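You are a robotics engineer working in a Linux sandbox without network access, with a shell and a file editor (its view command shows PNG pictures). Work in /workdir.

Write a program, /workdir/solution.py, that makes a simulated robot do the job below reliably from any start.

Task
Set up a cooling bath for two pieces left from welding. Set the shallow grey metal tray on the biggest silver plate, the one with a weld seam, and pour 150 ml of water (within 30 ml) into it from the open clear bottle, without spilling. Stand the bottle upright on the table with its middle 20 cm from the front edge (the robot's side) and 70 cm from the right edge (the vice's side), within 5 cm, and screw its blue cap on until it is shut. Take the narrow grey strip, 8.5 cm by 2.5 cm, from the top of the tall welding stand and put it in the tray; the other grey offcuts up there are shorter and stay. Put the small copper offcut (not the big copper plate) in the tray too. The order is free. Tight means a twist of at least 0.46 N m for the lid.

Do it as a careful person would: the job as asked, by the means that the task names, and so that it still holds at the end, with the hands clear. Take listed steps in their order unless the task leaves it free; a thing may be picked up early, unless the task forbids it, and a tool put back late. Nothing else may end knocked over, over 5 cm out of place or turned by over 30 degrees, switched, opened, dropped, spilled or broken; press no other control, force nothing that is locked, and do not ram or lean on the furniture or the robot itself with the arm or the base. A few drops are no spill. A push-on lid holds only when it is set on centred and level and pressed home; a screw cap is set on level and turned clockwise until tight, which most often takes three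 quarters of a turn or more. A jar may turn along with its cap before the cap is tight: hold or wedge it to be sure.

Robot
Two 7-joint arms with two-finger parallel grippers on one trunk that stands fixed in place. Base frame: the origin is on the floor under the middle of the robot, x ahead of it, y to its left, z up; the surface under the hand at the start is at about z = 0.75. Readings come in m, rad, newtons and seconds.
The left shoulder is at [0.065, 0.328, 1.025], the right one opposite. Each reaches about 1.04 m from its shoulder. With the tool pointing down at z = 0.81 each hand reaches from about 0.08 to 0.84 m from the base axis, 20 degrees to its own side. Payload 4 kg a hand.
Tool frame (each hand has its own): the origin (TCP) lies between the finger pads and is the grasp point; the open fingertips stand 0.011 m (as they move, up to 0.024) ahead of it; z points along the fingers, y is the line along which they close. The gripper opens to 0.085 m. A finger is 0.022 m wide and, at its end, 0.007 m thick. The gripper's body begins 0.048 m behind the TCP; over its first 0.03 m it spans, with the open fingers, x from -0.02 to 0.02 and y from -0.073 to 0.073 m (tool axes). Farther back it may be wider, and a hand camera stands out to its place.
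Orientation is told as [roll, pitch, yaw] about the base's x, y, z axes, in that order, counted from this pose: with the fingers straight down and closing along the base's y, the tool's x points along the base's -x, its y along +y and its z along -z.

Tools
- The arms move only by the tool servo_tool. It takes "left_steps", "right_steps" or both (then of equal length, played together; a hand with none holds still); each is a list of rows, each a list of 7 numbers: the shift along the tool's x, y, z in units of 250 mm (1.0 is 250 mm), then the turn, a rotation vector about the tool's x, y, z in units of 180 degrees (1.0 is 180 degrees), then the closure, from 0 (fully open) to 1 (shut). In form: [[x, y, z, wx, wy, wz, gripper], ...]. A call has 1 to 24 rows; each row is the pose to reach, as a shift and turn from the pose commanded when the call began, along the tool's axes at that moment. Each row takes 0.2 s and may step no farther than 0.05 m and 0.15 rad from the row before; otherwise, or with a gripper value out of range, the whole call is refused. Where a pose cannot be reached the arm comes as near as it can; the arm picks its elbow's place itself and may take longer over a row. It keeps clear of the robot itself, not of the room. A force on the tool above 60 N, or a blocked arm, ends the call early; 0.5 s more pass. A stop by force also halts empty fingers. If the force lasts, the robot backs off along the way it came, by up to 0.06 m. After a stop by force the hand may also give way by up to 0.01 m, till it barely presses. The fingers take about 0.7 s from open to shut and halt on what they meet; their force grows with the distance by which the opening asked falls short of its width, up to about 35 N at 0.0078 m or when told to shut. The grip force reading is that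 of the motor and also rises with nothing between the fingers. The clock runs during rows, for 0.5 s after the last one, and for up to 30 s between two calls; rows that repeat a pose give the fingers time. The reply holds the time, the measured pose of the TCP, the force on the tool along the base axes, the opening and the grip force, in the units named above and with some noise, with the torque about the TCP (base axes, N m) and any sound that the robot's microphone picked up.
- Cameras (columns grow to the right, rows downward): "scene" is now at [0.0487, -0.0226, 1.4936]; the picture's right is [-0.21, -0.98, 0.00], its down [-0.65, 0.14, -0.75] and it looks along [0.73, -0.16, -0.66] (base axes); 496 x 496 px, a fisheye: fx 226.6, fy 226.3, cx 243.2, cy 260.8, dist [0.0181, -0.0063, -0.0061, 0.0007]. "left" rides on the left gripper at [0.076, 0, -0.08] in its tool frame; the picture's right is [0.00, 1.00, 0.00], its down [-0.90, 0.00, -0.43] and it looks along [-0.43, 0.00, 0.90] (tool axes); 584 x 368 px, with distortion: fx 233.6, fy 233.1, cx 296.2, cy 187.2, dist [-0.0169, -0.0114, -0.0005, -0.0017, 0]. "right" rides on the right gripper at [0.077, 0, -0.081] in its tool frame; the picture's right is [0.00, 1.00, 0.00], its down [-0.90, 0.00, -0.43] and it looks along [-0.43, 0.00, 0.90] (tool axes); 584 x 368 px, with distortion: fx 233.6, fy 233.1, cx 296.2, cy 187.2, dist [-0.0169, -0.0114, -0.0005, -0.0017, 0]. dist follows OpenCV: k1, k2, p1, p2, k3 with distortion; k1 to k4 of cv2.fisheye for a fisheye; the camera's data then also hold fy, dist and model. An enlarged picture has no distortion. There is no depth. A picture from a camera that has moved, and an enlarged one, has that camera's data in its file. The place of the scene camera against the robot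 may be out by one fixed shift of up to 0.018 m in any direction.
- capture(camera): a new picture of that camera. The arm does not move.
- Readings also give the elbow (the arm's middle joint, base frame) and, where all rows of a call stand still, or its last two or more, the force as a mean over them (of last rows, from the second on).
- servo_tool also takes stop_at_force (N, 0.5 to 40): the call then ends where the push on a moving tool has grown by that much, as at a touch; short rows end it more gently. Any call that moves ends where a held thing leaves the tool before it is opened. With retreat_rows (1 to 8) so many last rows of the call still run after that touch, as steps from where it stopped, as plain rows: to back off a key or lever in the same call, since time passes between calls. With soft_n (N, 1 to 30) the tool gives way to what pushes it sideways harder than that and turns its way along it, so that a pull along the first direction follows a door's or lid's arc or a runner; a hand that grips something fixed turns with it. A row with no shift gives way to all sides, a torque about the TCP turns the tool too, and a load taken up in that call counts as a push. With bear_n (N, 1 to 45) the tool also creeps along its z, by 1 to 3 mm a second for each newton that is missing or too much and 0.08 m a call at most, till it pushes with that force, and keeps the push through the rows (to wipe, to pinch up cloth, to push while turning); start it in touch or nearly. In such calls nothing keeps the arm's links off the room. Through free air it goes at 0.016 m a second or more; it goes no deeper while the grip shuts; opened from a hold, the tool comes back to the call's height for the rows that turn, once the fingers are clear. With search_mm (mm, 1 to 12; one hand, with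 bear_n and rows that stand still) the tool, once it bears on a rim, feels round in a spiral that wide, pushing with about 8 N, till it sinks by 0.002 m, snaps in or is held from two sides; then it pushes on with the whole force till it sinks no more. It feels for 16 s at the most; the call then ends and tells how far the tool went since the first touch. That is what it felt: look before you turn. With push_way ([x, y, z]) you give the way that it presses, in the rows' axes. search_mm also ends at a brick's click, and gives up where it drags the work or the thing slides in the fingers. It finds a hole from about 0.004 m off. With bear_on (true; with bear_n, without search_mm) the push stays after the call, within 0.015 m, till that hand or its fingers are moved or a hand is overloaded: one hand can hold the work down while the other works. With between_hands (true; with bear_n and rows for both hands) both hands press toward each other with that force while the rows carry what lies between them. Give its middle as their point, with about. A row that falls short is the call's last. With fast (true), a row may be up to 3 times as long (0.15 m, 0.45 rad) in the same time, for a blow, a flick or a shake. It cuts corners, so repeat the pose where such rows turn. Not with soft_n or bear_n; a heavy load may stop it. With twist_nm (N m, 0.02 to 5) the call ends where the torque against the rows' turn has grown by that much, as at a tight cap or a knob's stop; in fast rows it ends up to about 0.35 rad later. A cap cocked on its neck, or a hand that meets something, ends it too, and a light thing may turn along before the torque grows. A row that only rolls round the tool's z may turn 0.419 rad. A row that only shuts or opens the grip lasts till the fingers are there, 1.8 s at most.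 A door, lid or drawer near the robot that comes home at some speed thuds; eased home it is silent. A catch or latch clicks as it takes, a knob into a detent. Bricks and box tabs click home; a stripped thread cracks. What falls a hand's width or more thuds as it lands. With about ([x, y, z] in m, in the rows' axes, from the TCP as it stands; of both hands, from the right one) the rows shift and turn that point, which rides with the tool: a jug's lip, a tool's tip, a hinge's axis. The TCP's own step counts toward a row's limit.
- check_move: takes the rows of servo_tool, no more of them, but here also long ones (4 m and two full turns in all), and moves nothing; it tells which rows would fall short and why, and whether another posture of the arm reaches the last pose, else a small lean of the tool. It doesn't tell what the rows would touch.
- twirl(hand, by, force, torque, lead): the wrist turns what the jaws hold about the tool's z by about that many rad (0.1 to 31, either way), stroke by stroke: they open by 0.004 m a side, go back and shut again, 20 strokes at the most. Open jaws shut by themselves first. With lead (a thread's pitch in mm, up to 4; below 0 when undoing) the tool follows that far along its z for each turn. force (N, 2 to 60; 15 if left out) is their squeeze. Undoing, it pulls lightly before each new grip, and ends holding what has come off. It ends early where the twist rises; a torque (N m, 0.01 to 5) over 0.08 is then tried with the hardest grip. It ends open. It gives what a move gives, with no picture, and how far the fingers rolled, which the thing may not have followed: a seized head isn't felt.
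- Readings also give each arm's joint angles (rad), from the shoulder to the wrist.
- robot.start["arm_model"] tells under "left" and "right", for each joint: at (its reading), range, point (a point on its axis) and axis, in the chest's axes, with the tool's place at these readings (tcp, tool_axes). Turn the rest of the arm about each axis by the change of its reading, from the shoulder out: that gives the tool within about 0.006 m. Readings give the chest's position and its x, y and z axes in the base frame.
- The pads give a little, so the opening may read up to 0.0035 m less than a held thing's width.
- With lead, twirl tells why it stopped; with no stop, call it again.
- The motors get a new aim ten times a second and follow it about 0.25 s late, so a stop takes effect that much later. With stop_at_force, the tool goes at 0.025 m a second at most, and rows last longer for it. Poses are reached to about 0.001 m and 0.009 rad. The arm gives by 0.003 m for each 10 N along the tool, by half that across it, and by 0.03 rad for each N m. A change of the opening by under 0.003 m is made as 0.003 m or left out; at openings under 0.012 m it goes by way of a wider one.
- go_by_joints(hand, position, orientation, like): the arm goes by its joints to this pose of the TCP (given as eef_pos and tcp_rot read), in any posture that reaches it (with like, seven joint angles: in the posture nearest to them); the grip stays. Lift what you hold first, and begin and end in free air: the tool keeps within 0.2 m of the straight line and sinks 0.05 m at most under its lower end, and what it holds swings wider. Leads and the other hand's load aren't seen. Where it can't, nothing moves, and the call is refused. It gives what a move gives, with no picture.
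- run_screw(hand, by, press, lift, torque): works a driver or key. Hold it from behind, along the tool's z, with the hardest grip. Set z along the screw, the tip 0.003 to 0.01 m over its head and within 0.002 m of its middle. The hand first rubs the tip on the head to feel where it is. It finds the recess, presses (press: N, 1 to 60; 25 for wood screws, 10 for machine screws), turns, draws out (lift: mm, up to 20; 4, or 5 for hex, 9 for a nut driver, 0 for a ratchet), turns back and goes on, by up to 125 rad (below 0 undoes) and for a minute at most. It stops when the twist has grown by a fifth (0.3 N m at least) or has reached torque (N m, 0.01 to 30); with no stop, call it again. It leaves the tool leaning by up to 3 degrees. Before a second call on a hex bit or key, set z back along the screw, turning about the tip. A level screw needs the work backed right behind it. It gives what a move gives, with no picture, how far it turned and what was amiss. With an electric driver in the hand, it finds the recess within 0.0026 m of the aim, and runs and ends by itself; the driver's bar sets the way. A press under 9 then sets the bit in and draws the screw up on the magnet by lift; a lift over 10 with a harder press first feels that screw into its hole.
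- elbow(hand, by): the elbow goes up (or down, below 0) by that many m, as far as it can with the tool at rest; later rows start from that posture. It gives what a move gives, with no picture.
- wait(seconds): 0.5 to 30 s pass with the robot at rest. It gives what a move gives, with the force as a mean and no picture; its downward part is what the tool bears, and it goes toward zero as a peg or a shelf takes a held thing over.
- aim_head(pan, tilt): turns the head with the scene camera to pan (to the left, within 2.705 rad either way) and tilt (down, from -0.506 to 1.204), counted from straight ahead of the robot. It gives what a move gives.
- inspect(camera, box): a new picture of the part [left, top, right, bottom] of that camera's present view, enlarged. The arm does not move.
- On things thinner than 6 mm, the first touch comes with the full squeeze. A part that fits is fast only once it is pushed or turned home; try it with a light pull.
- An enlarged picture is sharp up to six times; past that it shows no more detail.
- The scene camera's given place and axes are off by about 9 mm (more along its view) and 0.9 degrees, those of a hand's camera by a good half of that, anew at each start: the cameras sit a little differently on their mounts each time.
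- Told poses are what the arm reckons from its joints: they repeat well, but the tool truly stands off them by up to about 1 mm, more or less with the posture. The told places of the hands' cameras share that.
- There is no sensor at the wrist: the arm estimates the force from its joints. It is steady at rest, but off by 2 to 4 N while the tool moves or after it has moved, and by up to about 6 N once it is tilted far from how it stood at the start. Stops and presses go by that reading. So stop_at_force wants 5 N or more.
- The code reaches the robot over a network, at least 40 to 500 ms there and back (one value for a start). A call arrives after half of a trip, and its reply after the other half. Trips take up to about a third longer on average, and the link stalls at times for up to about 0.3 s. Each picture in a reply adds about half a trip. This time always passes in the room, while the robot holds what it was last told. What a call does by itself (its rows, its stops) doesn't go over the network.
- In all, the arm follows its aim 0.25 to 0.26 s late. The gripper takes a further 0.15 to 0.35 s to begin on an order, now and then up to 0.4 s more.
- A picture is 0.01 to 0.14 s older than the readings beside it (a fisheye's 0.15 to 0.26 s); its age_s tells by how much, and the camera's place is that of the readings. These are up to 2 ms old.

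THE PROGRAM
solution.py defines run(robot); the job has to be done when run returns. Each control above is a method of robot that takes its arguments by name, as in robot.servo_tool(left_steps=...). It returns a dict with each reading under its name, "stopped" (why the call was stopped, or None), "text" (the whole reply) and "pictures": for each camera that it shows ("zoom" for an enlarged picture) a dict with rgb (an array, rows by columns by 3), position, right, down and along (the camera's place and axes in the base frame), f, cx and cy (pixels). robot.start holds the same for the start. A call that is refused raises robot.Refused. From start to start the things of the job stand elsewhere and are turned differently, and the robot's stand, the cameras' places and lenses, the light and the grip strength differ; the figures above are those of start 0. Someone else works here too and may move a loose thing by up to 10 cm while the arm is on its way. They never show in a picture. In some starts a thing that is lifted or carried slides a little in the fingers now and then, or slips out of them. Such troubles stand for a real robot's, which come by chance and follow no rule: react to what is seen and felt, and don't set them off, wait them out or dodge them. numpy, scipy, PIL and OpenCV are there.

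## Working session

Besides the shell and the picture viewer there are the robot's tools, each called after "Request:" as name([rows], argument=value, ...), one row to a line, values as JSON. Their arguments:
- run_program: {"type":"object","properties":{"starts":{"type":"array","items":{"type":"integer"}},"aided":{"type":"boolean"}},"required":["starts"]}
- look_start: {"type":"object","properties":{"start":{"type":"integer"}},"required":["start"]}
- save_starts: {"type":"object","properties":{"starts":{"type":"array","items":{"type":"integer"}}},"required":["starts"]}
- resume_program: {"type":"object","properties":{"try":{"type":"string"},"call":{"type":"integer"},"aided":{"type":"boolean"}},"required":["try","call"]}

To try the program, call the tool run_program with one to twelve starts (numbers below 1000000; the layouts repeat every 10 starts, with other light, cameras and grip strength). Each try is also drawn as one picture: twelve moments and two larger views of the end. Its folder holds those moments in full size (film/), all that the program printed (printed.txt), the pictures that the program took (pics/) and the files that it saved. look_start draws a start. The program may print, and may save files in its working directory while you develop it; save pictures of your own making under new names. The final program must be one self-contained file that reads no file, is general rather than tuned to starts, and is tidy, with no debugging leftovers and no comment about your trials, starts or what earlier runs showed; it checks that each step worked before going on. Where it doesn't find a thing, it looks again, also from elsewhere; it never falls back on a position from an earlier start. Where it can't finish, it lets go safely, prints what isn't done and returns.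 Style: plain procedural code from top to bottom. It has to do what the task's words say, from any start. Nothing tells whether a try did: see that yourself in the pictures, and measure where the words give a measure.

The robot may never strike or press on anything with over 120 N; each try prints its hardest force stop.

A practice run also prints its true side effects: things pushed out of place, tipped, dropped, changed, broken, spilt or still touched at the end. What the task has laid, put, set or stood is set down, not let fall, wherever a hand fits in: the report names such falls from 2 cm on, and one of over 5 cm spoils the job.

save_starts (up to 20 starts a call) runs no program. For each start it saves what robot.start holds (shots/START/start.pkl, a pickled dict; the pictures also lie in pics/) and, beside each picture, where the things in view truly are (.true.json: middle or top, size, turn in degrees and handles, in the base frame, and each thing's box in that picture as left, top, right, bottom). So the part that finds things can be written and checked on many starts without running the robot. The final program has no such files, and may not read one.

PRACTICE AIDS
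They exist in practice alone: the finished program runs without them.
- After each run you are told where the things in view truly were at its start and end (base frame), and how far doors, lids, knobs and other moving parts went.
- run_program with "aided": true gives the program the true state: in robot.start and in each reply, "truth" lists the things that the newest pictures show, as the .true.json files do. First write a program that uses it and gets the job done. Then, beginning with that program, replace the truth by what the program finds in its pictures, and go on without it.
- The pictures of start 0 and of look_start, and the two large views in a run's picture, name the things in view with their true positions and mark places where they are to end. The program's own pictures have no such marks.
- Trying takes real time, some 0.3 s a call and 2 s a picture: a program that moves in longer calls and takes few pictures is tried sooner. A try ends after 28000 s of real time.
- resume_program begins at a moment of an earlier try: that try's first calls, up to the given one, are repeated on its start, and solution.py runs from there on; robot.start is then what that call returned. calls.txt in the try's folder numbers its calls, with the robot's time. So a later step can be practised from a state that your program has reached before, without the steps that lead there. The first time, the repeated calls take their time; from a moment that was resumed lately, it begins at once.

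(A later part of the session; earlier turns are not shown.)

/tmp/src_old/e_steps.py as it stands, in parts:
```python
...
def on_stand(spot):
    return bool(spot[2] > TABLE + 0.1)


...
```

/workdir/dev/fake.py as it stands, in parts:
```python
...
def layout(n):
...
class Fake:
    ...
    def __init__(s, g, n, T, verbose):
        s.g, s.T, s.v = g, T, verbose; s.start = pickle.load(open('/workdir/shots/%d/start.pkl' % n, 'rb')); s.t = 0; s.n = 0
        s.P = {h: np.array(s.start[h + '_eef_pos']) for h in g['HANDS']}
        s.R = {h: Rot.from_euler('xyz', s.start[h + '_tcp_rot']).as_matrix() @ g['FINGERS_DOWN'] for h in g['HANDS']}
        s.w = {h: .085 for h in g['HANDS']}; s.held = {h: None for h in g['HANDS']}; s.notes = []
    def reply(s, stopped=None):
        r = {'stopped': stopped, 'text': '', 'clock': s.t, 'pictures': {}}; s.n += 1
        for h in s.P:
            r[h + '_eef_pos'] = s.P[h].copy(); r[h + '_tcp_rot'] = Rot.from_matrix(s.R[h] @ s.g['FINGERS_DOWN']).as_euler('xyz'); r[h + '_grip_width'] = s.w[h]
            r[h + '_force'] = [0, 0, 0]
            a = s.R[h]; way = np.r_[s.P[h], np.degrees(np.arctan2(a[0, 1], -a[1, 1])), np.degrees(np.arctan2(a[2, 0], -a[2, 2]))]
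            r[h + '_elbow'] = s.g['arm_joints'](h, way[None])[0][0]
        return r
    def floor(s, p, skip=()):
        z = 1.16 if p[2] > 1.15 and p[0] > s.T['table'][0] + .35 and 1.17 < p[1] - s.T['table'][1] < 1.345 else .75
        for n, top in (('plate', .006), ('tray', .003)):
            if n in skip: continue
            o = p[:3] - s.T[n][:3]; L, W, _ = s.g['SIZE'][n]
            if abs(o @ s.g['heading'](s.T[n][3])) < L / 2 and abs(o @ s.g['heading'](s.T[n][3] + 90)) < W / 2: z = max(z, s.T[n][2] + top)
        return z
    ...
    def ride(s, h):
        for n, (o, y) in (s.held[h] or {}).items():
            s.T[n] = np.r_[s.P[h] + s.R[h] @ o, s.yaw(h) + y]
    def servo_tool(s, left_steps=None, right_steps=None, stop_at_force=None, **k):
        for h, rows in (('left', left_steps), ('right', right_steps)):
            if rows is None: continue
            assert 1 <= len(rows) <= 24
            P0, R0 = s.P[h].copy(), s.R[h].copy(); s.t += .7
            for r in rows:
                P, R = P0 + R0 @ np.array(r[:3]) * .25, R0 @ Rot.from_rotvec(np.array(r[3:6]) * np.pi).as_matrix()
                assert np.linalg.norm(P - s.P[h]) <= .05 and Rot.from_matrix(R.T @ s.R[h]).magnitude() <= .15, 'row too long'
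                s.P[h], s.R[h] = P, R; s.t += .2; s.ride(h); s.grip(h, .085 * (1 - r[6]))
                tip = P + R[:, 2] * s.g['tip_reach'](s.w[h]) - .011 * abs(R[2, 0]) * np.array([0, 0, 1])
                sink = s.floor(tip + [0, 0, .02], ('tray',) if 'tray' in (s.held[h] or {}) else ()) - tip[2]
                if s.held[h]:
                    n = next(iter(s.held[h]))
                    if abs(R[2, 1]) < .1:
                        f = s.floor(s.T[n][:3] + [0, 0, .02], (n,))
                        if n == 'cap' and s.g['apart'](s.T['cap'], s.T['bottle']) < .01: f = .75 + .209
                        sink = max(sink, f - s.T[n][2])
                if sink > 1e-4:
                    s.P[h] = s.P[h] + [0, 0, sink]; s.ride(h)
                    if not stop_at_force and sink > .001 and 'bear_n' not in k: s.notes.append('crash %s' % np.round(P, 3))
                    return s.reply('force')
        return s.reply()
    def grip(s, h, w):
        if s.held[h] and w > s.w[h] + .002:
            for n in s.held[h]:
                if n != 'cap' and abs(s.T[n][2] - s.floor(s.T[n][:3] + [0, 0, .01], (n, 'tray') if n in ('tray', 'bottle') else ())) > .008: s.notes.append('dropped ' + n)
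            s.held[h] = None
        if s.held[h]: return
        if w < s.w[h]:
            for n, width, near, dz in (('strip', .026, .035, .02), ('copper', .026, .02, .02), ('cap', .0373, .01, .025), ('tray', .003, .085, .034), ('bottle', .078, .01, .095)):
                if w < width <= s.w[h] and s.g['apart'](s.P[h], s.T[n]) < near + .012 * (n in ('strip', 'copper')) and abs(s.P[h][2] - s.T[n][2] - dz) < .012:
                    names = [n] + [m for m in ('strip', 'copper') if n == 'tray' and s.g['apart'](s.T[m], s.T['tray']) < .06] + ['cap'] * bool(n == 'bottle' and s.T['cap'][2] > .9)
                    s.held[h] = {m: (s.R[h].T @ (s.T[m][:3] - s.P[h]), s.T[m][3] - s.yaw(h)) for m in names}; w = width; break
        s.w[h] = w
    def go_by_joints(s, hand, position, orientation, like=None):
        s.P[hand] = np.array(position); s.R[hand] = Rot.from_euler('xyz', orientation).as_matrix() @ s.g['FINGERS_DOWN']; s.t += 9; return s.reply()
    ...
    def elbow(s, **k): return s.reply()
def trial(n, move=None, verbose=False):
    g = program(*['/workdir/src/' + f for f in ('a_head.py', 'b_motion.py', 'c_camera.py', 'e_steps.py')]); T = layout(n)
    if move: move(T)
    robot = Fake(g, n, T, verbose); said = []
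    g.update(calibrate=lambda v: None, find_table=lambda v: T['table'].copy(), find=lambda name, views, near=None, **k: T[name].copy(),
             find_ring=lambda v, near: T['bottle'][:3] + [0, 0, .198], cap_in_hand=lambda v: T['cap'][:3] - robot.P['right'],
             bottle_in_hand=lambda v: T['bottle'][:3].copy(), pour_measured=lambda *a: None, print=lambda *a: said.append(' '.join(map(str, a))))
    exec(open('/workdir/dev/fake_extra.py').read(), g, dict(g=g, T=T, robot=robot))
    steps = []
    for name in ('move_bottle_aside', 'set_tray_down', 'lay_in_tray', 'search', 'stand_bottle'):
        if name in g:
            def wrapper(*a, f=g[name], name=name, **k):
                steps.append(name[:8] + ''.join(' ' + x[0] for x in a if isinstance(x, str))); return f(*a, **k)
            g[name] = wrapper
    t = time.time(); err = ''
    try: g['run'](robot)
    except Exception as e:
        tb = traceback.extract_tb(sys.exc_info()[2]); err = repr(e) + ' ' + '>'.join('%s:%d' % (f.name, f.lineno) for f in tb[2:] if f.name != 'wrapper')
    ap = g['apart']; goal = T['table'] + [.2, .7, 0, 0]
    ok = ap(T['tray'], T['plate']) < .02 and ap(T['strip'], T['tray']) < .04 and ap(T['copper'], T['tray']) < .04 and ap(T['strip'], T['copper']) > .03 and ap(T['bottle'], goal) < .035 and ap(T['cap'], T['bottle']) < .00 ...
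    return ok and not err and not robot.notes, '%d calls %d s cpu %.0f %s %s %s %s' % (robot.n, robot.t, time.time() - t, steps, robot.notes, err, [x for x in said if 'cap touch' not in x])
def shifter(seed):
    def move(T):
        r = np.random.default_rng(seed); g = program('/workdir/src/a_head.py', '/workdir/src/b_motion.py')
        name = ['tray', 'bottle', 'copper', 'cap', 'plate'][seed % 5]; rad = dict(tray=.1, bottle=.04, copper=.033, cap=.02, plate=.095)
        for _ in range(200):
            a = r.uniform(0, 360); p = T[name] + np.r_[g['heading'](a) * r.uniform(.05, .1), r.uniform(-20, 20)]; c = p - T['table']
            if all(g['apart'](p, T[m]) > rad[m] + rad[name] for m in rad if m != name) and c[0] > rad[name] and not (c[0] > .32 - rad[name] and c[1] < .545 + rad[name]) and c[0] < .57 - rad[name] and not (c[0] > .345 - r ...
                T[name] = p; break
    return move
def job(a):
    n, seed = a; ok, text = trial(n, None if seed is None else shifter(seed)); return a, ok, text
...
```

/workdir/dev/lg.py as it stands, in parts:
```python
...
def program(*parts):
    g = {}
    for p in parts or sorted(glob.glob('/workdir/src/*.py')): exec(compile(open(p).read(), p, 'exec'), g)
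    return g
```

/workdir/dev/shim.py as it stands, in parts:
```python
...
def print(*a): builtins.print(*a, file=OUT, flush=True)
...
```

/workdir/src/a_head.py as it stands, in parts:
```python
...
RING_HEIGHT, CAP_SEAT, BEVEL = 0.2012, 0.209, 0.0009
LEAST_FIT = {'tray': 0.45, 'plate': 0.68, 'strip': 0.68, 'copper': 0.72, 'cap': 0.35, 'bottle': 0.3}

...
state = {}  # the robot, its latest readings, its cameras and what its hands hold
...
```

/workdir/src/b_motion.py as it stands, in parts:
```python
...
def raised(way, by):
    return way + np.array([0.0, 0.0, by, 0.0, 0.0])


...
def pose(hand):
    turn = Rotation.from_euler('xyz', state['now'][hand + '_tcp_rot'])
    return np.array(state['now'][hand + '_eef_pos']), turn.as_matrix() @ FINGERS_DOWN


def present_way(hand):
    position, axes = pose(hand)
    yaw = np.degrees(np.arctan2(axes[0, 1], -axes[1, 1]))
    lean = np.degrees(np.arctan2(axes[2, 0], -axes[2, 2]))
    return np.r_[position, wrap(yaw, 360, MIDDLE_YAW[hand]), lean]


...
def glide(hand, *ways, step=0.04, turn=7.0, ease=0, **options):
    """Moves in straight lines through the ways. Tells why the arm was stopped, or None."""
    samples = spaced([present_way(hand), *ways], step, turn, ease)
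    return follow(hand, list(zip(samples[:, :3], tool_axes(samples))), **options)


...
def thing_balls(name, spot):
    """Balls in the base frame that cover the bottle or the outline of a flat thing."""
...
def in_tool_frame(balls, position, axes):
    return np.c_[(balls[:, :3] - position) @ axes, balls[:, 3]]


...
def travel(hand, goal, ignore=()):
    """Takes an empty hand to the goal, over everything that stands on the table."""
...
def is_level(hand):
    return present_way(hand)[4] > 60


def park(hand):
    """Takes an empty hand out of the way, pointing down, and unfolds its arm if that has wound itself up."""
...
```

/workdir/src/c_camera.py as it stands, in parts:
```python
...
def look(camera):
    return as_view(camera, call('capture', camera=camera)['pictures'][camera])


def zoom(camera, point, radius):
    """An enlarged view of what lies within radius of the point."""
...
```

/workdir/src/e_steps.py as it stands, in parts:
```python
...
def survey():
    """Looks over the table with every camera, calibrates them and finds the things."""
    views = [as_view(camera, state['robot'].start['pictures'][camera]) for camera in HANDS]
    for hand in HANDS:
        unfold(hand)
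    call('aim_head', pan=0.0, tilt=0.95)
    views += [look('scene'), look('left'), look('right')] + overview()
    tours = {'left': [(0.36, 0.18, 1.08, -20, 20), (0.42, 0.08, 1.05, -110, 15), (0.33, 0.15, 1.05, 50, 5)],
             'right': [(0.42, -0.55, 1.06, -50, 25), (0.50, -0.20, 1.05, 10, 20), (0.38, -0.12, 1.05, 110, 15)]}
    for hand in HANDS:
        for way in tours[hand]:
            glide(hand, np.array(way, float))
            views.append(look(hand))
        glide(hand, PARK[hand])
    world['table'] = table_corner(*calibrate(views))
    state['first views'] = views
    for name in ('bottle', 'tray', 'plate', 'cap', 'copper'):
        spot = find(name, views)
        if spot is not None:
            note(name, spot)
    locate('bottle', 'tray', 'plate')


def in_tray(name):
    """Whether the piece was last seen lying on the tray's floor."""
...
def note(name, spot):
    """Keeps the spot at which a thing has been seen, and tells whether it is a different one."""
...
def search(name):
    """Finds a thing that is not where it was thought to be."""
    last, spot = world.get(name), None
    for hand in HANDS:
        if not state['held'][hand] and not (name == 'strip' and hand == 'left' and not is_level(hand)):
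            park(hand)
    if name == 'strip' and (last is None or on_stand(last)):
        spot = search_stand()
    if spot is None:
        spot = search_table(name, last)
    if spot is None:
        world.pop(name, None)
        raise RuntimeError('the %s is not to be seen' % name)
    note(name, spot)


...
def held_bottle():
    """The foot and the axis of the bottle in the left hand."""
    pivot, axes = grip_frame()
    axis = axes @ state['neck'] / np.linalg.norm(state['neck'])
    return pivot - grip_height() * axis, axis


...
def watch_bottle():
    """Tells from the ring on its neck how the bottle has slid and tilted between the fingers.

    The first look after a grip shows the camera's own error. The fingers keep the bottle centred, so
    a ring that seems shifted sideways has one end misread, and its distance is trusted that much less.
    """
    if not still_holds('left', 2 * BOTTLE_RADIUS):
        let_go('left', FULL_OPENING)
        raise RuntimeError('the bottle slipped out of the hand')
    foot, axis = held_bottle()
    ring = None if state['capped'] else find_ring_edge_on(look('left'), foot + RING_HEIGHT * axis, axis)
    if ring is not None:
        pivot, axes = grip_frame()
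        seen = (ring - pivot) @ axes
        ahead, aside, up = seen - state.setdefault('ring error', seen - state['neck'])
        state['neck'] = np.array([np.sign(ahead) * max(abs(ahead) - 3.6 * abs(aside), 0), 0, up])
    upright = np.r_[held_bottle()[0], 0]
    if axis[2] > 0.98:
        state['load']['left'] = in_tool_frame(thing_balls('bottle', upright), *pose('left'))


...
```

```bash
            raise RuntimeError("the bottle's neck is not to be seen")
        found.append(place)
    state['mount fix']['right'][:3] -= (found[1] - found[0]) / 2 @ view['axes']
    return np.mean(found, axis=0)


def stand_for_capping(from_cap):
    """Stands the bottle as near to its place as leaves room at the cap, holds it low and returns its ring's middle."""
    if state['held']['left'] != 'bottle':
        take_bottle(POURING_GRIP)
    elif grip_height() < POURING_GRIP - 0.01:
        park('right')
        grip_anew(POURING_GRIP)
    stand_bottle(free_place(on_table(*BOTTLE_FROM_CORNER), 0.015, from_cap))
    grip_anew(CAPPING_GRIP)
    return locate_neck()


def fetch_cap(yaw):
    """Pinches the cap with the right hand and lifts it. Tells whether the hand has it."""
    width = SIZE['cap'][0]
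    set_grip('right', 0.055)
    travel('right', viewpoint(cap_way(world['cap'], yaw)), ignore=('cap',))
    if not look_closely('right', 'cap'):
        return False
    way = cap_way(world['cap'], yaw)
    glide('right', raised(way, 0.025))
    if glide('right', way, step=0.005, stop_at_force=8) or not width - 0.003 < set_grip('right', 0) < width + 0.002:
        withdraw('right', 0.055)
        return False
    take_hold('right', 'cap')
    glide('right', raised(way, 0.03), step=0.01, ease=2)
    return True


def seat_cap(ring):
    """Sets the cap that the right hand holds on the neck and starts it on the thread. Tells whether it got there."""
    width, way = SIZE['cap'][0], cap_way(np.r_[ring[:2], TABLE + CAP_SEAT], -10.0)
    if not carry('right', raised(way, 0.04), [way[2] + 0.04], width, ('cap',)):
        return False
    glide('right', raised(way, 0.022), step=0.008)
    above = touch_down('right', way)
    if not still_holds('right', width):
        return False
    if above is not None and above > 0.003:
        call('servo_tool', right_steps=[[0, 0, 0, 0, 0, 0, 1.0]] * 2, bear_n=8, search_mm=5)
        if pose('right')[0][2] > way[2] + 0.003:
            set_grip('right', width + 0.012)
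            glide('right', way, step=0.004, stop_at_force=8)
            set_grip('right', 0)
    call('servo_tool', right_steps=[[0, 0, 0, 0, 0, 0, 1.0]] * 4, bear_n=6)
    call('servo_tool', right_steps=[[0, 0, 0, 0, 0, 0.04 * row, 1.0] for row in range(1, 7)], bear_n=6, twist_nm=CAP_TORQUE)
    return still_holds('right', width)


def tighten_cap():
    """Turns the seated cap. Tells whether it ran down the thread and then became tight; if not, takes it off again."""
    rolled = 0.0
    for _ in range(2):
        reply = call('twirl', hand='right', by=10, force=25, torque=CAP_TORQUE, lead=3)
        rolled += reply['fingers rolled']
        if reply['stopped']:
            break
    if 'torque' in (reply['stopped'] or '') and rolled > 1.5:
        return True
    if 0 < rolled < 10:
        call('twirl', hand='right', by=-rolled - 3, force=25, lead=-3)
    set_grip('right', 0)
    glide('right', raised(present_way('right'), 0.04), step=0.005, stop_at_force=15)
    return False


def screw_cap_on():
    """Screws the cap on with the right hand while the left hand holds the standing bottle."""
    if state['capped']:
        return
    locate('cap')
    moved_meanwhile('cap')
    from_cap = 0.115
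    ring = stand_for_capping(from_cap)
    for _ in range(10):
        if state['held']['right'] is None:
            yaw = cap_heading()
            if yaw is None:
                from_cap += 0.03
                ring = stand_for_capping(from_cap)
                continue
            if not fetch_cap(yaw):
                continue
        if seat_cap(ring) and tighten_cap():
            state['capped'] = True
            del world['cap']
            withdraw('right', 0.06)
            park('right')
            return
        if not still_holds('right', SIZE['cap'][0]):
            find_dropped('right', 'cap')
    raise RuntimeError('it could not be set on the neck')


def place_bottle():
    """Leaves the bottle standing at its place."""
    goal = on_table(*BOTTLE_FROM_CORNER)
    for _ in range(3):
        locate('bottle')
        if apart(world['bottle'], goal) > 0.025:
            if state['held']['left'] != 'bottle':
                take_bottle(POURING_GRIP)
            stand_bottle(free_place(goal, 0.006))
        if state['held']['left']:
            leave_bottle()
        spot = find('bottle', [zoom('scene', world['bottle'][:3] + RING_HEIGHT * UP, 0.15)], near=world['bottle'])
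        if spot is None:
            search('bottle')
        else:
            note('bottle', spot)
        if apart(world['bottle'], goal) < 0.045:
            return
    raise RuntimeError('there is no room at its place')


# ---------------------------------------------------------------- the job

def set_down_anywhere(hand):
    """Sets what the hand holds down on whatever is below it; the bottle goes upright to the nearest free place."""
    name = state['held'][hand]
    if name == 'bottle':
        if held_bottle()[1][2] < 0.98:
            tip_bottle(0, 3.0)
        if held_bottle()[0][2] > TABLE + 0.005:
            stand_bottle(free_place(np.r_[pose(hand)[0][:2], TABLE], 0.01))
        leave_bottle()
    else:
        here = present_way(hand)
        glide(hand, np.r_[here[:2], TABLE, here[3:]], step=0.005, stop_at_force=7)
        withdraw(hand, opening(hand) + 0.012)
        world.pop(name, None)


def let_go_safely():
    """Empties both hands and takes them clear, as far as that can be done."""
    for hand in ('right', 'left') if 'table' in world else ():
        try:
            if state['held'][hand]:
                set_down_anywhere(hand)
            park(hand)
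        except Exception as trouble:
            print('The %s hand could not be taken clear: %s.' % (hand, trouble))


def work_through(*steps):
    """Goes through the steps, which skip what is done already, up to three times. Prints what stays undone."""
    for _ in range(3):
        undone = []
        for aim, step, *arguments in steps:
            try:
                step(*arguments)
            except Exception as trouble:
                undone.append('Not done: %s (%s).' % (aim, trouble))
                let_go_safely()
        if not undone:
            return True
    print('\n'.join(undone))
    return False


def run(robot):
    world.clear()
    state.clear()
    state.update({'robot': robot, 'now': dict(robot.start), 'closure': {hand: 0.0 for hand in HANDS},
                  'held': {hand: None for hand in HANDS}, 'load': {hand: np.zeros((0, 4)) for hand in HANDS},
                  'plain view': {}, 'mount fix': {camera: np.zeros(6) for camera in (*HANDS, 'scene')}, 'capped': False})
    if not work_through(('finding the table, the bottle, the tray and the plate, and so the whole job', survey)):
        return
    tray_step = ('setting the tray on the welded plate', move_tray)
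    work_through(('putting the strip in the tray', fetch_piece, 'strip'),
                 ('putting the copper offcut in the tray', fetch_piece, 'copper'), tray_step)
    work_through(tray_step, ('pouring the water', pour))
    work_through(('screwing the cap on', screw_cap_on), ('standing the bottle at its place', place_bottle))
E
python - <<'E'
p='/workdir/src/e_steps.py'; s=open(p).read()
s=s.replace('''def note(name, spot):
    """Keeps a thing's new spot and tells whether it is a different one. What lies in the tray goes with it."""
    before = world.get(name, spot)
    spot = np.r_[spot[:3], wrap(spot[3], 180, before[3])]
    if name == 'tray':
        turn = Rotation.from_euler('z', spot[3] - before[3], degrees=True)
        for piece in filter(in_tray, PIECES):
            world[piece] = np.r_[spot[:3] + turn.apply(world[piece][:3] - before[:3]), world[piece][3] + spot[3] - before[3]]
    world[name] = spot
''','''def shift_tray(spot):
    """Keeps the tray's new spot; what lies in it goes with it."""
    before = world.get('tray', spot)
    turn = Rotation.from_euler('z', spot[3] - before[3], degrees=True)
    for piece in filter(in_tray, PIECES):
        world[piece] = np.r_[spot[:3] + turn.apply(world[piece][:3] - before[:3]), world[piece][3] + spot[3] - before[3]]
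    world['tray'] = spot


def note(name, spot):
    """Keeps the spot at which a thing has been seen, and tells whether it is a different one."""
    before = world.get(name, spot)
    spot = np.r_[spot[:3], 0.0 if name in ('cap', 'bottle') else wrap(spot[3], 180, before[3])]
    if name == 'tray':
        shift_tray(spot)
    world[name] = spot
''')
s=s.replace("""    note('tray', np.r_[middle[:2], level_under('tray', middle), yaw], exact=True)""","""    shift_tray(np.r_[middle[:2], level_under('tray', middle), yaw])""")
open(p,'w').write(s)
E
```

```text
(no output)
```

```bash
cd /workdir && python - <<'E'
p='/workdir/src/e_steps.py'; s=open(p).read()
s=s.replace("""        if not state['held'][hand] and not (name == 'strip' and hand == 'left' and not is_level(hand)):
            park(hand)""","""        if not state['held'][hand]:
            park(hand)""")
s=s.replace("""    if spot is not None:
        return not note(name, spot)
    travel(hand, raised(present_way(hand), 0.12), ignore=(name,))
    spot = find(name, [look(hand), zoom(hand, before, 0.14)], near=before)
    if spot is None:
""","""    if spot is None and not on_stand(before):
        glide(hand, raised(present_way(hand), 0.12))
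        spot = find(name, [look(hand), zoom(hand, before, 0.14)], near=before)
    if spot is None:
""")
s=s.replace("""    upright = np.r_[held_bottle()[0], 0]
    if axis[2] > 0.98:
        state['load']['left'] = in_tool_frame(thing_balls('bottle', upright), *pose('left'))
""","""    (foot, axis), balls = held_bottle(), thing_balls('bottle', np.zeros(4))
    state['load']['left'] = in_tool_frame(np.c_[foot + np.outer(balls[:, 2], axis), balls[:, 3]], *pose('left'))
""")
open(p,'w').write(s)
p='/workdir/src/a_head.py'; s=open(p).read()
s=s.replace("'plate': 0.68","'plate': 0.73"); open(p,'w').write(s)

p='/workdir/dev/fake.py'; s=open(p).read()
s=s.replace("s.notes = []\n","s.notes = []; s.level = s.full = .079 + .003 * n; s.events = {}; s.rows = {}\n",1)
s=s.replace("r[h + '_force'] = [0, 0, 0]","r[h + '_force'] = [0, 0, 0]; r[h + '_joint angles'] = [0] * 7")
s=s.replace("""                tip = P + R""","""                if s.held[h]:
                    n = next(iter(s.held[h])); s.rows[n] = s.rows.get(n, 0) + 1
                    if n == 'bottle':
                        tilt = np.degrees(np.arccos(np.clip((R @ s.axis)[2], -1, 1))); kept = .058 + (90 - tilt) * .0054
                        if kept < s.level:
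                            s.level = kept; lip = s.T['bottle'][:3] + R @ s.axis * .218
                            if s.g['apart'](lip, s.T['tray']) > .035: s.notes.append('spill')
                    if s.events.get(n) == s.rows[n]:
                        if n == 'bottle':
                            turn = Rot.from_rotvec([0, .07, 0]).as_matrix(); o, y = s.held[h][n]; s.held[h][n] = (turn @ (o - .021 * s.axis), y); s.axis = turn @ s.axis; s.ride(h)
                        else:
                            z = s.T[n][2]; fall = z - s.floor(s.T[n][:3] + [0, 0, .02], (n,))
                            if fall > .05 and n in ('strip', 'copper') and s.g['apart'](s.T[n], s.T['tray']) < .07: s.notes.append('high fall')
                            for m in s.held[h]: s.T[m][2] -= fall
                            s.held[h] = None; s.w[h] = 0; return s.reply('the held thing left the tool')
                tip = P + R""")
s=s.replace("('bottle', .078, .01, .095)):","('bottle', .078, .01, .095), ('bottle', .078, .01, .118)):")
s=s.replace("for m in names}; w = width; break","for m in names}; w = width\n                    if n == 'bottle': s.axis = s.R[h][2].copy()\n                    break")
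a,b=s.index("def trial("),s.index("def shifter(")
s=s[:a]+'''def trial(n, move=None, verbose=False, events={}, late=None):
    g = program(); T = layout(n)
    if move and not late: move(T)
    robot = Fake(g, n, T, verbose); said = []; robot.events = events
    def find(name, views, near=None):
        if near is not None and (np.abs(T[name][:2] - near[:2]).max() > .125 or abs(T[name][2] - near[2]) > .1): return None
        if near is None and T[name][2] > .9: return None
        return T[name].copy()
    g.update(calibrate=lambda v: (0, 0), table_corner=lambda *a: T['table'].copy(), find=find,
             fit_round=lambda n, v, near: (T['bottle'][:3] + [0, 0, .2012], .6), find_ring_edge_on=lambda *a: T['bottle'][:3] + robot.R['left'] @ robot.axis * .2012,
             water_line=lambda v, f, a, levels: .2 + .5 * np.exp(-((levels - robot.level) / .001) ** 2), print=lambda *a: said.append(' '.join(map(str, a))))
    steps = []
    for name in ('make_room', 'set_tray_down', 'lay_in_tray', 'search', 'stand_bottle', 'let_go_safely', 'look_closely'):
        def wrapper(*a, f=g[name], name=name, **k):
            if name == 'look_closely':
                if late and a[1] == late and not said.count(''): said.append(''); move(T)
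                return f(*a, **k)
            steps.append(name[:8] + ''.join(' ' + x[0] for x in a if isinstance(x, str)))
            if name == 'let_go_safely':
                tb = traceback.extract_tb(sys.exc_info()[2]); steps.append(repr(sys.exc_info()[1]) + ' ' + '>'.join('%s:%d' % (f.name, f.lineno) for f in tb[1:] if f.name != 'wrapper'))
            return f(*a, **k)
        g[name] = wrapper
    t = time.time(); g['run'](robot)
    ap = g['apart']; goal = T['table'] + [.2, .7, 0, 0]; ml = (robot.full - robot.level) * 4657
    ok = ap(T['tray'], T['plate']) < .02 and ap(T['strip'], T['tray']) < .06 and ap(T['copper'], T['tray']) < .06 and ap(T['bottle'], goal) < .04 and ap(T['cap'], T['bottle']) < .005 and abs(ml - 150) < 20
    return ok and not robot.notes and not any(said), '%d calls %d s cpu %.0f ml %.0f off %.3f %s %s %s' % (robot.n, robot.t, time.time() - t, ml, ap(T['bottle'], goal), ','.join(steps)[:900], robot.notes[:3], [x for x in said if x])
'''+s[b:]
a=s.index("def job(a):")
s=s[:a]+'''KINDS = ['tray', 'bottle', 'copper', 'cap', 'plate']
def job(a):
    mode, n, seed = a
    if mode == 'plain': ok, text = trial(n)
    elif mode == 'shift': ok, text = trial(n, shifter(seed), late='cap' if seed % 5 == 3 else None); text = KINDS[seed % 5] + ' ' + text
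    else:
        name = ['tray', 'bottle', 'copper', 'cap', 'strip'][seed % 5]; row = int(np.random.default_rng(seed).integers(4, dict(bottle=250, strip=70).get(name, 35)))
        ok, text = trial(n, events={name: row}); text = '%s@%d %s' % (name, row, text)
    return a, ok, text
if __name__ == '__main__':
    from multiprocessing import Pool
    jobs = [('plain', n, None) for n in range(10)] if len(sys.argv) < 2 else [(sys.argv[1], s // 5 % 10, s) for s in (range(int(sys.argv[2]), int(sys.argv[3])) if len(sys.argv) == 4 else eval(sys.argv[2]))]
    bad = 0
    with Pool(2) as p:
        for a, ok, text in p.imap(job, jobs):
            bad += not ok
            if not ok or len(jobs) <= 10 or 'let_go' in text: print(a, ok, text, flush=True)
    print('bad', bad, 'of', len(jobs))
'''
open(p,'w').write(s)
E
export OMP_NUM_THREADS=1; time python dev/fake.py
```

```text
('plain', 0, None) True 136 calls 364 s cpu 2 ml 149 off 0.000 search s,lay_in_t l s,lay_in_t l c,set_tray r,stand_bo [] []
('plain', 1, None) True 134 calls 364 s cpu 2 ml 148 off 0.000 search s,lay_in_t l s,lay_in_t l c,set_tray r,stand_bo [] []
('plain', 2, None) True 136 calls 374 s cpu 3 ml 149 off 0.000 search s,lay_in_t l s,lay_in_t l c,set_tray r,stand_bo [] []
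('plain', 3, None) True 134 calls 362 s cpu 4 ml 148 off 0.000 search s,lay_in_t l s,lay_in_t l c,set_tray r,stand_bo [] []
('plain', 4, None) True 136 calls 367 s cpu 2 ml 149 off 0.000 search s,lay_in_t l s,lay_in_t r c,set_tray r,stand_bo [] []
('plain', 5, None) True 133 calls 363 s cpu 4 ml 148 off 0.000 search s,lay_in_t l s,lay_in_t l c,set_tray r,stand_bo [] []
('plain', 6, None) True 136 calls 367 s cpu 4 ml 149 off 0.000 search s,lay_in_t l s,lay_in_t l c,set_tray r,stand_bo [] []
('plain', 7, None) True 135 calls 369 s cpu 3 ml 148 off 0.000 search s,lay_in_t l s,lay_in_t l c,set_tray r,stand_bo [] []
('plain', 8, None) True 134 calls 365 s cpu 2 ml 149 off 0.000 search s,lay_in_t l s,lay_in_t r c,set_tray r,stand_bo [] []
('plain', 9, None) True 134 calls 368 s cpu 4 ml 148 off 0.000 search s,lay_in_t l s,lay_in_t l c,set_tray r,stand_bo [] []
bad 0 of 10
real	0m17.481s
user	0m30.614s
sys	0m0.369s
```

```bash
cd /workdir && export OMP_NUM_THREADS=1; time python dev/fake.py shift 0 150 | cut -c1-520; time python dev/fake.py slip 0 100 | cut -c1-520
```

```text
('shift', 2, 14) False plate 103 calls 264 s cpu 3 ml 0 off 0.030 search s,lay_in_t l s,lay_in_t l c,set_tray l,make_roo,let_go_s,RuntimeError('there is no room for the hand') move_tray:344>make_room:538,make_roo,let_go_s,RuntimeError('there is no room for the hand') move_tray:344>make_room:538,make_roo,let_go_s,RuntimeError('there is no room for the hand') move_tray:344>make_room:538,make_roo,let_go_s,RuntimeError('there is no room for the hand') move_tray:344>make_room:538,let_go_s,RuntimeError('the tray is not o
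('shift', 7, 89) False plate 274 calls 676 s cpu 5 ml 148 off 0.057 search s,lay_in_t l s,lay_in_t l c,set_tray r,stand_bo,stand_bo,stand_bo,stand_bo,let_go_s,RuntimeError('there is no room at its place') place_bottle:790,stand_bo,stand_bo,stand_bo,let_go_s,RuntimeError('there is no room at its place') place_bottle:790,stand_bo,stand_bo,stand_bo,let_go_s,RuntimeError('there is no room at its place') place_bottle:790 [] ['Not done: standing the bottle at its place (there is no room at its place).']
bad 2 of 150
('slip', 1, 6) False bottle@113 142 calls 378 s cpu 3 ml 148 off 0.000 search s,lay_in_t l s,lay_in_t l c,set_tray r,stand_bo,stand_bo ['spill'] []
('slip', 2, 14) False strip@13 133 calls 361 s cpu 4 ml 149 off 0.000 search s,lay_in_t l s,search s,make_roo s,let_go_s,RuntimeError('there is no room for the hand') fetch_piece:242>make_room:538,lay_in_t l c,set_tray r,make_roo s,let_go_s,RuntimeError('there is no room for the hand') fetch_piece:242>make_room:538,make_roo s,let_go_s,RuntimeError('there is no room for the hand') fetch_piece:242>make_room:538,stand_bo [] ['Not done: putting the strip in the tray (there is no room for the hand).']
('slip', 4, 21) False bottle@78 144 calls 381 s cpu 3 ml 149 off 0.000 search s,lay_in_t l s,lay_in_t r c,set_tray r,stand_bo,stand_bo ['spill', 'spill', 'spill'] []
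('slip', 5, 26) False bottle@216 133 calls 364 s cpu 4 ml 148 off 0.000 search s,lay_in_t l s,lay_in_t l c,set_tray r,stand_bo ['spill', 'spill', 'spill'] []
('slip', 6, 32) False copper@31 134 calls 363 s cpu 5 ml 149 off 0.000 search s,lay_in_t l s,lay_in_t l c,search c,set_tray r,stand_bo [] []
('slip', 7, 36) False bottle@98 143 calls 383 s cpu 3 ml 148 off 0.000 search s,lay_in_t l s,lay_in_t l c,set_tray r,stand_bo,stand_bo ['spill', 'spill', 'spill'] []
('slip', 0, 51) False bottle@98 145 calls 380 s cpu 2 ml 149 off 0.000 search s,lay_in_t l s,lay_in_t l c,set_tray r,stand_bo,stand_bo ['spill', 'spill', 'spill'] []
('slip', 1, 56) False bottle@94 142 calls 378 s cpu 2 ml 148 off 0.000 search s,lay_in_t l s,lay_in_t l c,set_tray r,stand_bo,stand_bo ['spill', 'spill', 'spill'] []
('slip', 2, 61) False bottle@108 144 calls 388 s cpu 3 ml 149 off 0.000 search s,lay_in_t l s,lay_in_t l c,set_tray r,stand_bo,stand_bo ['spill', 'spill', 'spill'] []
('slip', 2, 62) False copper@17 147 calls 391 s cpu 10 ml 149 off 0.000 search s,lay_in_t l s,lay_in_t l c,search c,let_go_s,RuntimeError('the left hand has no free way') fetch_piece:268>find_dropped:144>search:98>park:303>travel:265,let_go_s,RuntimeError('the left hand has no free way') move_tray:347>park:303>travel:265,lay_in_t l c,set_tray r,stand_bo [] ['The left hand could not be taken clear: the left hand has no free way.', 'The left hand could not be taken clear: the left hand has no free way.']
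('slip', 4, 71) False bottle@238 136 calls 368 s cpu 2 ml 149 off 0.000 search s,lay_in_t l s,lay_in_t r c,set_tray r,stand_bo ['spill', 'spill', 'spill'] []
('slip', 4, 74) True strip@17 169 calls 429 s cpu 7 ml 149 off 0.000 search s,lay_in_t l s,search s,lay_in_t r s,let_go_s,RuntimeError('the right hand has no free way with the strip') fetch_piece:265>lay_in_tray:215>carry:381>loaded_route:372,lay_in_t r c,set_tray r,search s,lay_in_t r s,stand_bo [] []
('slip', 8, 91) False bottle@184 134 calls 366 s cpu 3 ml 149 off 0.000 search s,lay_in_t l s,lay_in_t r c,set_tray r,stand_bo ['spill', 'spill', 'spill'] []
('slip', 9, 96) False bottle@207 134 calls 369 s cpu 4 ml 148 off 0.000 search s,lay_in_t l s,lay_in_t l c,set_tray r,stand_bo ['spill', 'spill', 'spill'] []
bad 13 of 100
real	4m26.340s
user	8m40.969s
sys	0m0.554s

real	3m12.619s
user	6m16.972s
sys	0m0.708s
```

```bash
cd /workdir; ls; ls src dev runs; wc -l src/*; cat dev/build.sh; cat dev/shim.py
```

```text
__pycache__
dev
pics
runs
shots
solution.py
src
start0
dev:
arms.py
base.py
build.sh
cam.py
e1.py
ev.sh
fake.py
fake_extra.py
kin.py
lg.py
mont.py
p2.py
p3.py
p4.py
proto.py
shim.py
slides.py
test_repick.py
truthfind.py
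vfind.py
vt.py

runs:
002_start0
003_start0
004_start0
005_start0
006_start0
007_start1
008_start1
009_start0
009_start2
009_start3
010_start10
010_start11
010_start12
010_start13
010_start14
010_start15
010_start16
010_start17
010_start18
010_start19
011_start12
012_start12
013_start12
014_start12
015_start12

src:
a_head.py
b_motion.py
c_camera.py
d_find.py
e_steps.py
   60 src/a_head.py
  394 src/b_motion.py
  109 src/c_camera.py
  331 src/d_find.py
  850 src/e_steps.py
 1744 total
#!/bin/sh
cd /workdir
case "$1" in
 truth) cat src/a_head.py src/b_motion.py src/c_camera.py src/e_steps.py dev/truthfind.py dev/shim.py > solution.py;;
 log) cat src/*.py dev/shim.py > solution.py;;
 final) cat src/*.py > solution.py;;
esac
python -m py_compile solution.py


# ======== development only
import pickle, builtins
OUT = open('log.txt', 'w')
def print(*a): builtins.print(*a, file=OUT, flush=True)
TRUE = {'sample tray': 'tray', 'welded sample plate': 'plate', 'water bottle': 'bottle', 'run-off strip': 'strip', 'copper offcut': 'copper', 'lid': 'cap', 'welding table': 'table'}
LOG = {'truth': {}, 'views': [], 'finds': []}
def spot_of(t):
    n = TRUE[t['name']]; yaw = t['yaw'] + (90 if t['size'][1] > t['size'][0] else 0)
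    if n == 'table': return np.array([t['centre'][0] - 1.493 / 2, t['centre'][1] - 1.547 / 2, 0.75, 0.0])
    return np.array([*t['centre'][:2], t['centre'][2] - t['size'][2] / 2, yaw], float)
def note_truth(reply):
    for t in reply.get('truth', []):
        if t['name'] in TRUE:
            n = TRUE[t['name']]; old = LOG['truth'].get(n)
            if old and (np.abs(np.array(old['centre']) - t['centre']).max() > 0.002 or abs(old['tilt'] - t['tilt']) > 1): print('   truth', state['now'].get('clock'), n, t['centre'], t['yaw'], t['tilt'])
            LOG['truth'][n] = t
_call = call
def call(tool, **a):
    r = _call(tool, **a); note_truth(r); LOG['n'] = LOG.get('n', 0) + 1
    if 'clock' in r:
        h = a.get('hand') or ('left' if 'left_steps' in a else 'right')
        ex = [l for l in r['text'].split('\n') if not l.startswith(('left', 'right', 'chest', 'head', 'clock', 'stopped'))]
        print(LOG['n'], r['clock'], tool[:5], h[0], len(a.get(h + '_steps', [])), np.round(present_way(h), 4).tolist()[:3], np.round(present_way(h)[3:], 1), 'w', r[h + '_grip_width'], 'Fz', r[h + '_force'][2], 'q', np.round(r[h + '_joint angles'], 1).tolist(), 'ez', r[h + '_elbow'][2], (r['stopped'] or '')[:75], ex or '')
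    return r
_as_view = as_view
def as_view(camera, picture):
    v = _as_view(camera, picture); v['truth'] = dict(LOG['truth']); v['id'] = len(LOG['views']); v['call'] = LOG.get('n', 0)
    v['tool'] = {h: pose(h) for h in HANDS}; v['width'] = {h: opening(h) for h in HANDS}
    LOG['views'].append(v); return v
def traced(name):
    f = globals()[name]
    def g(*a, **k):
        print('>>', name, [x for x in a if isinstance(x, (str, int, float))]); return f(*a, **k)
    globals()[name] = g
for _n in ('survey', 'search', 'find_strip_on_stand', 'fetch_piece', 'lay_in_tray', 'move_tray', 'set_tray_down', 'take_bottle', 'pour', 'stand_bottle', 'screw_cap_on', 'seat_cap', 'leave_bottle', 'move_bottle_aside'):
    if _n in globals(): traced(_n)
_run = run
def run(robot):
    state['now'] = {}; note_truth(robot.start)
    try: _run(robot)
    except Exception as e:
        import traceback; print(traceback.format_exc()); builtins.print('CRASH', repr(e))
    finally:
        for v in LOG['views']: v['rgb'] = cv2.imencode('.png', v['rgb'])[1]
        LOG['fix'] = state['mount fix']
        pickle.dump(LOG, open('log.pkl', 'wb'))
```

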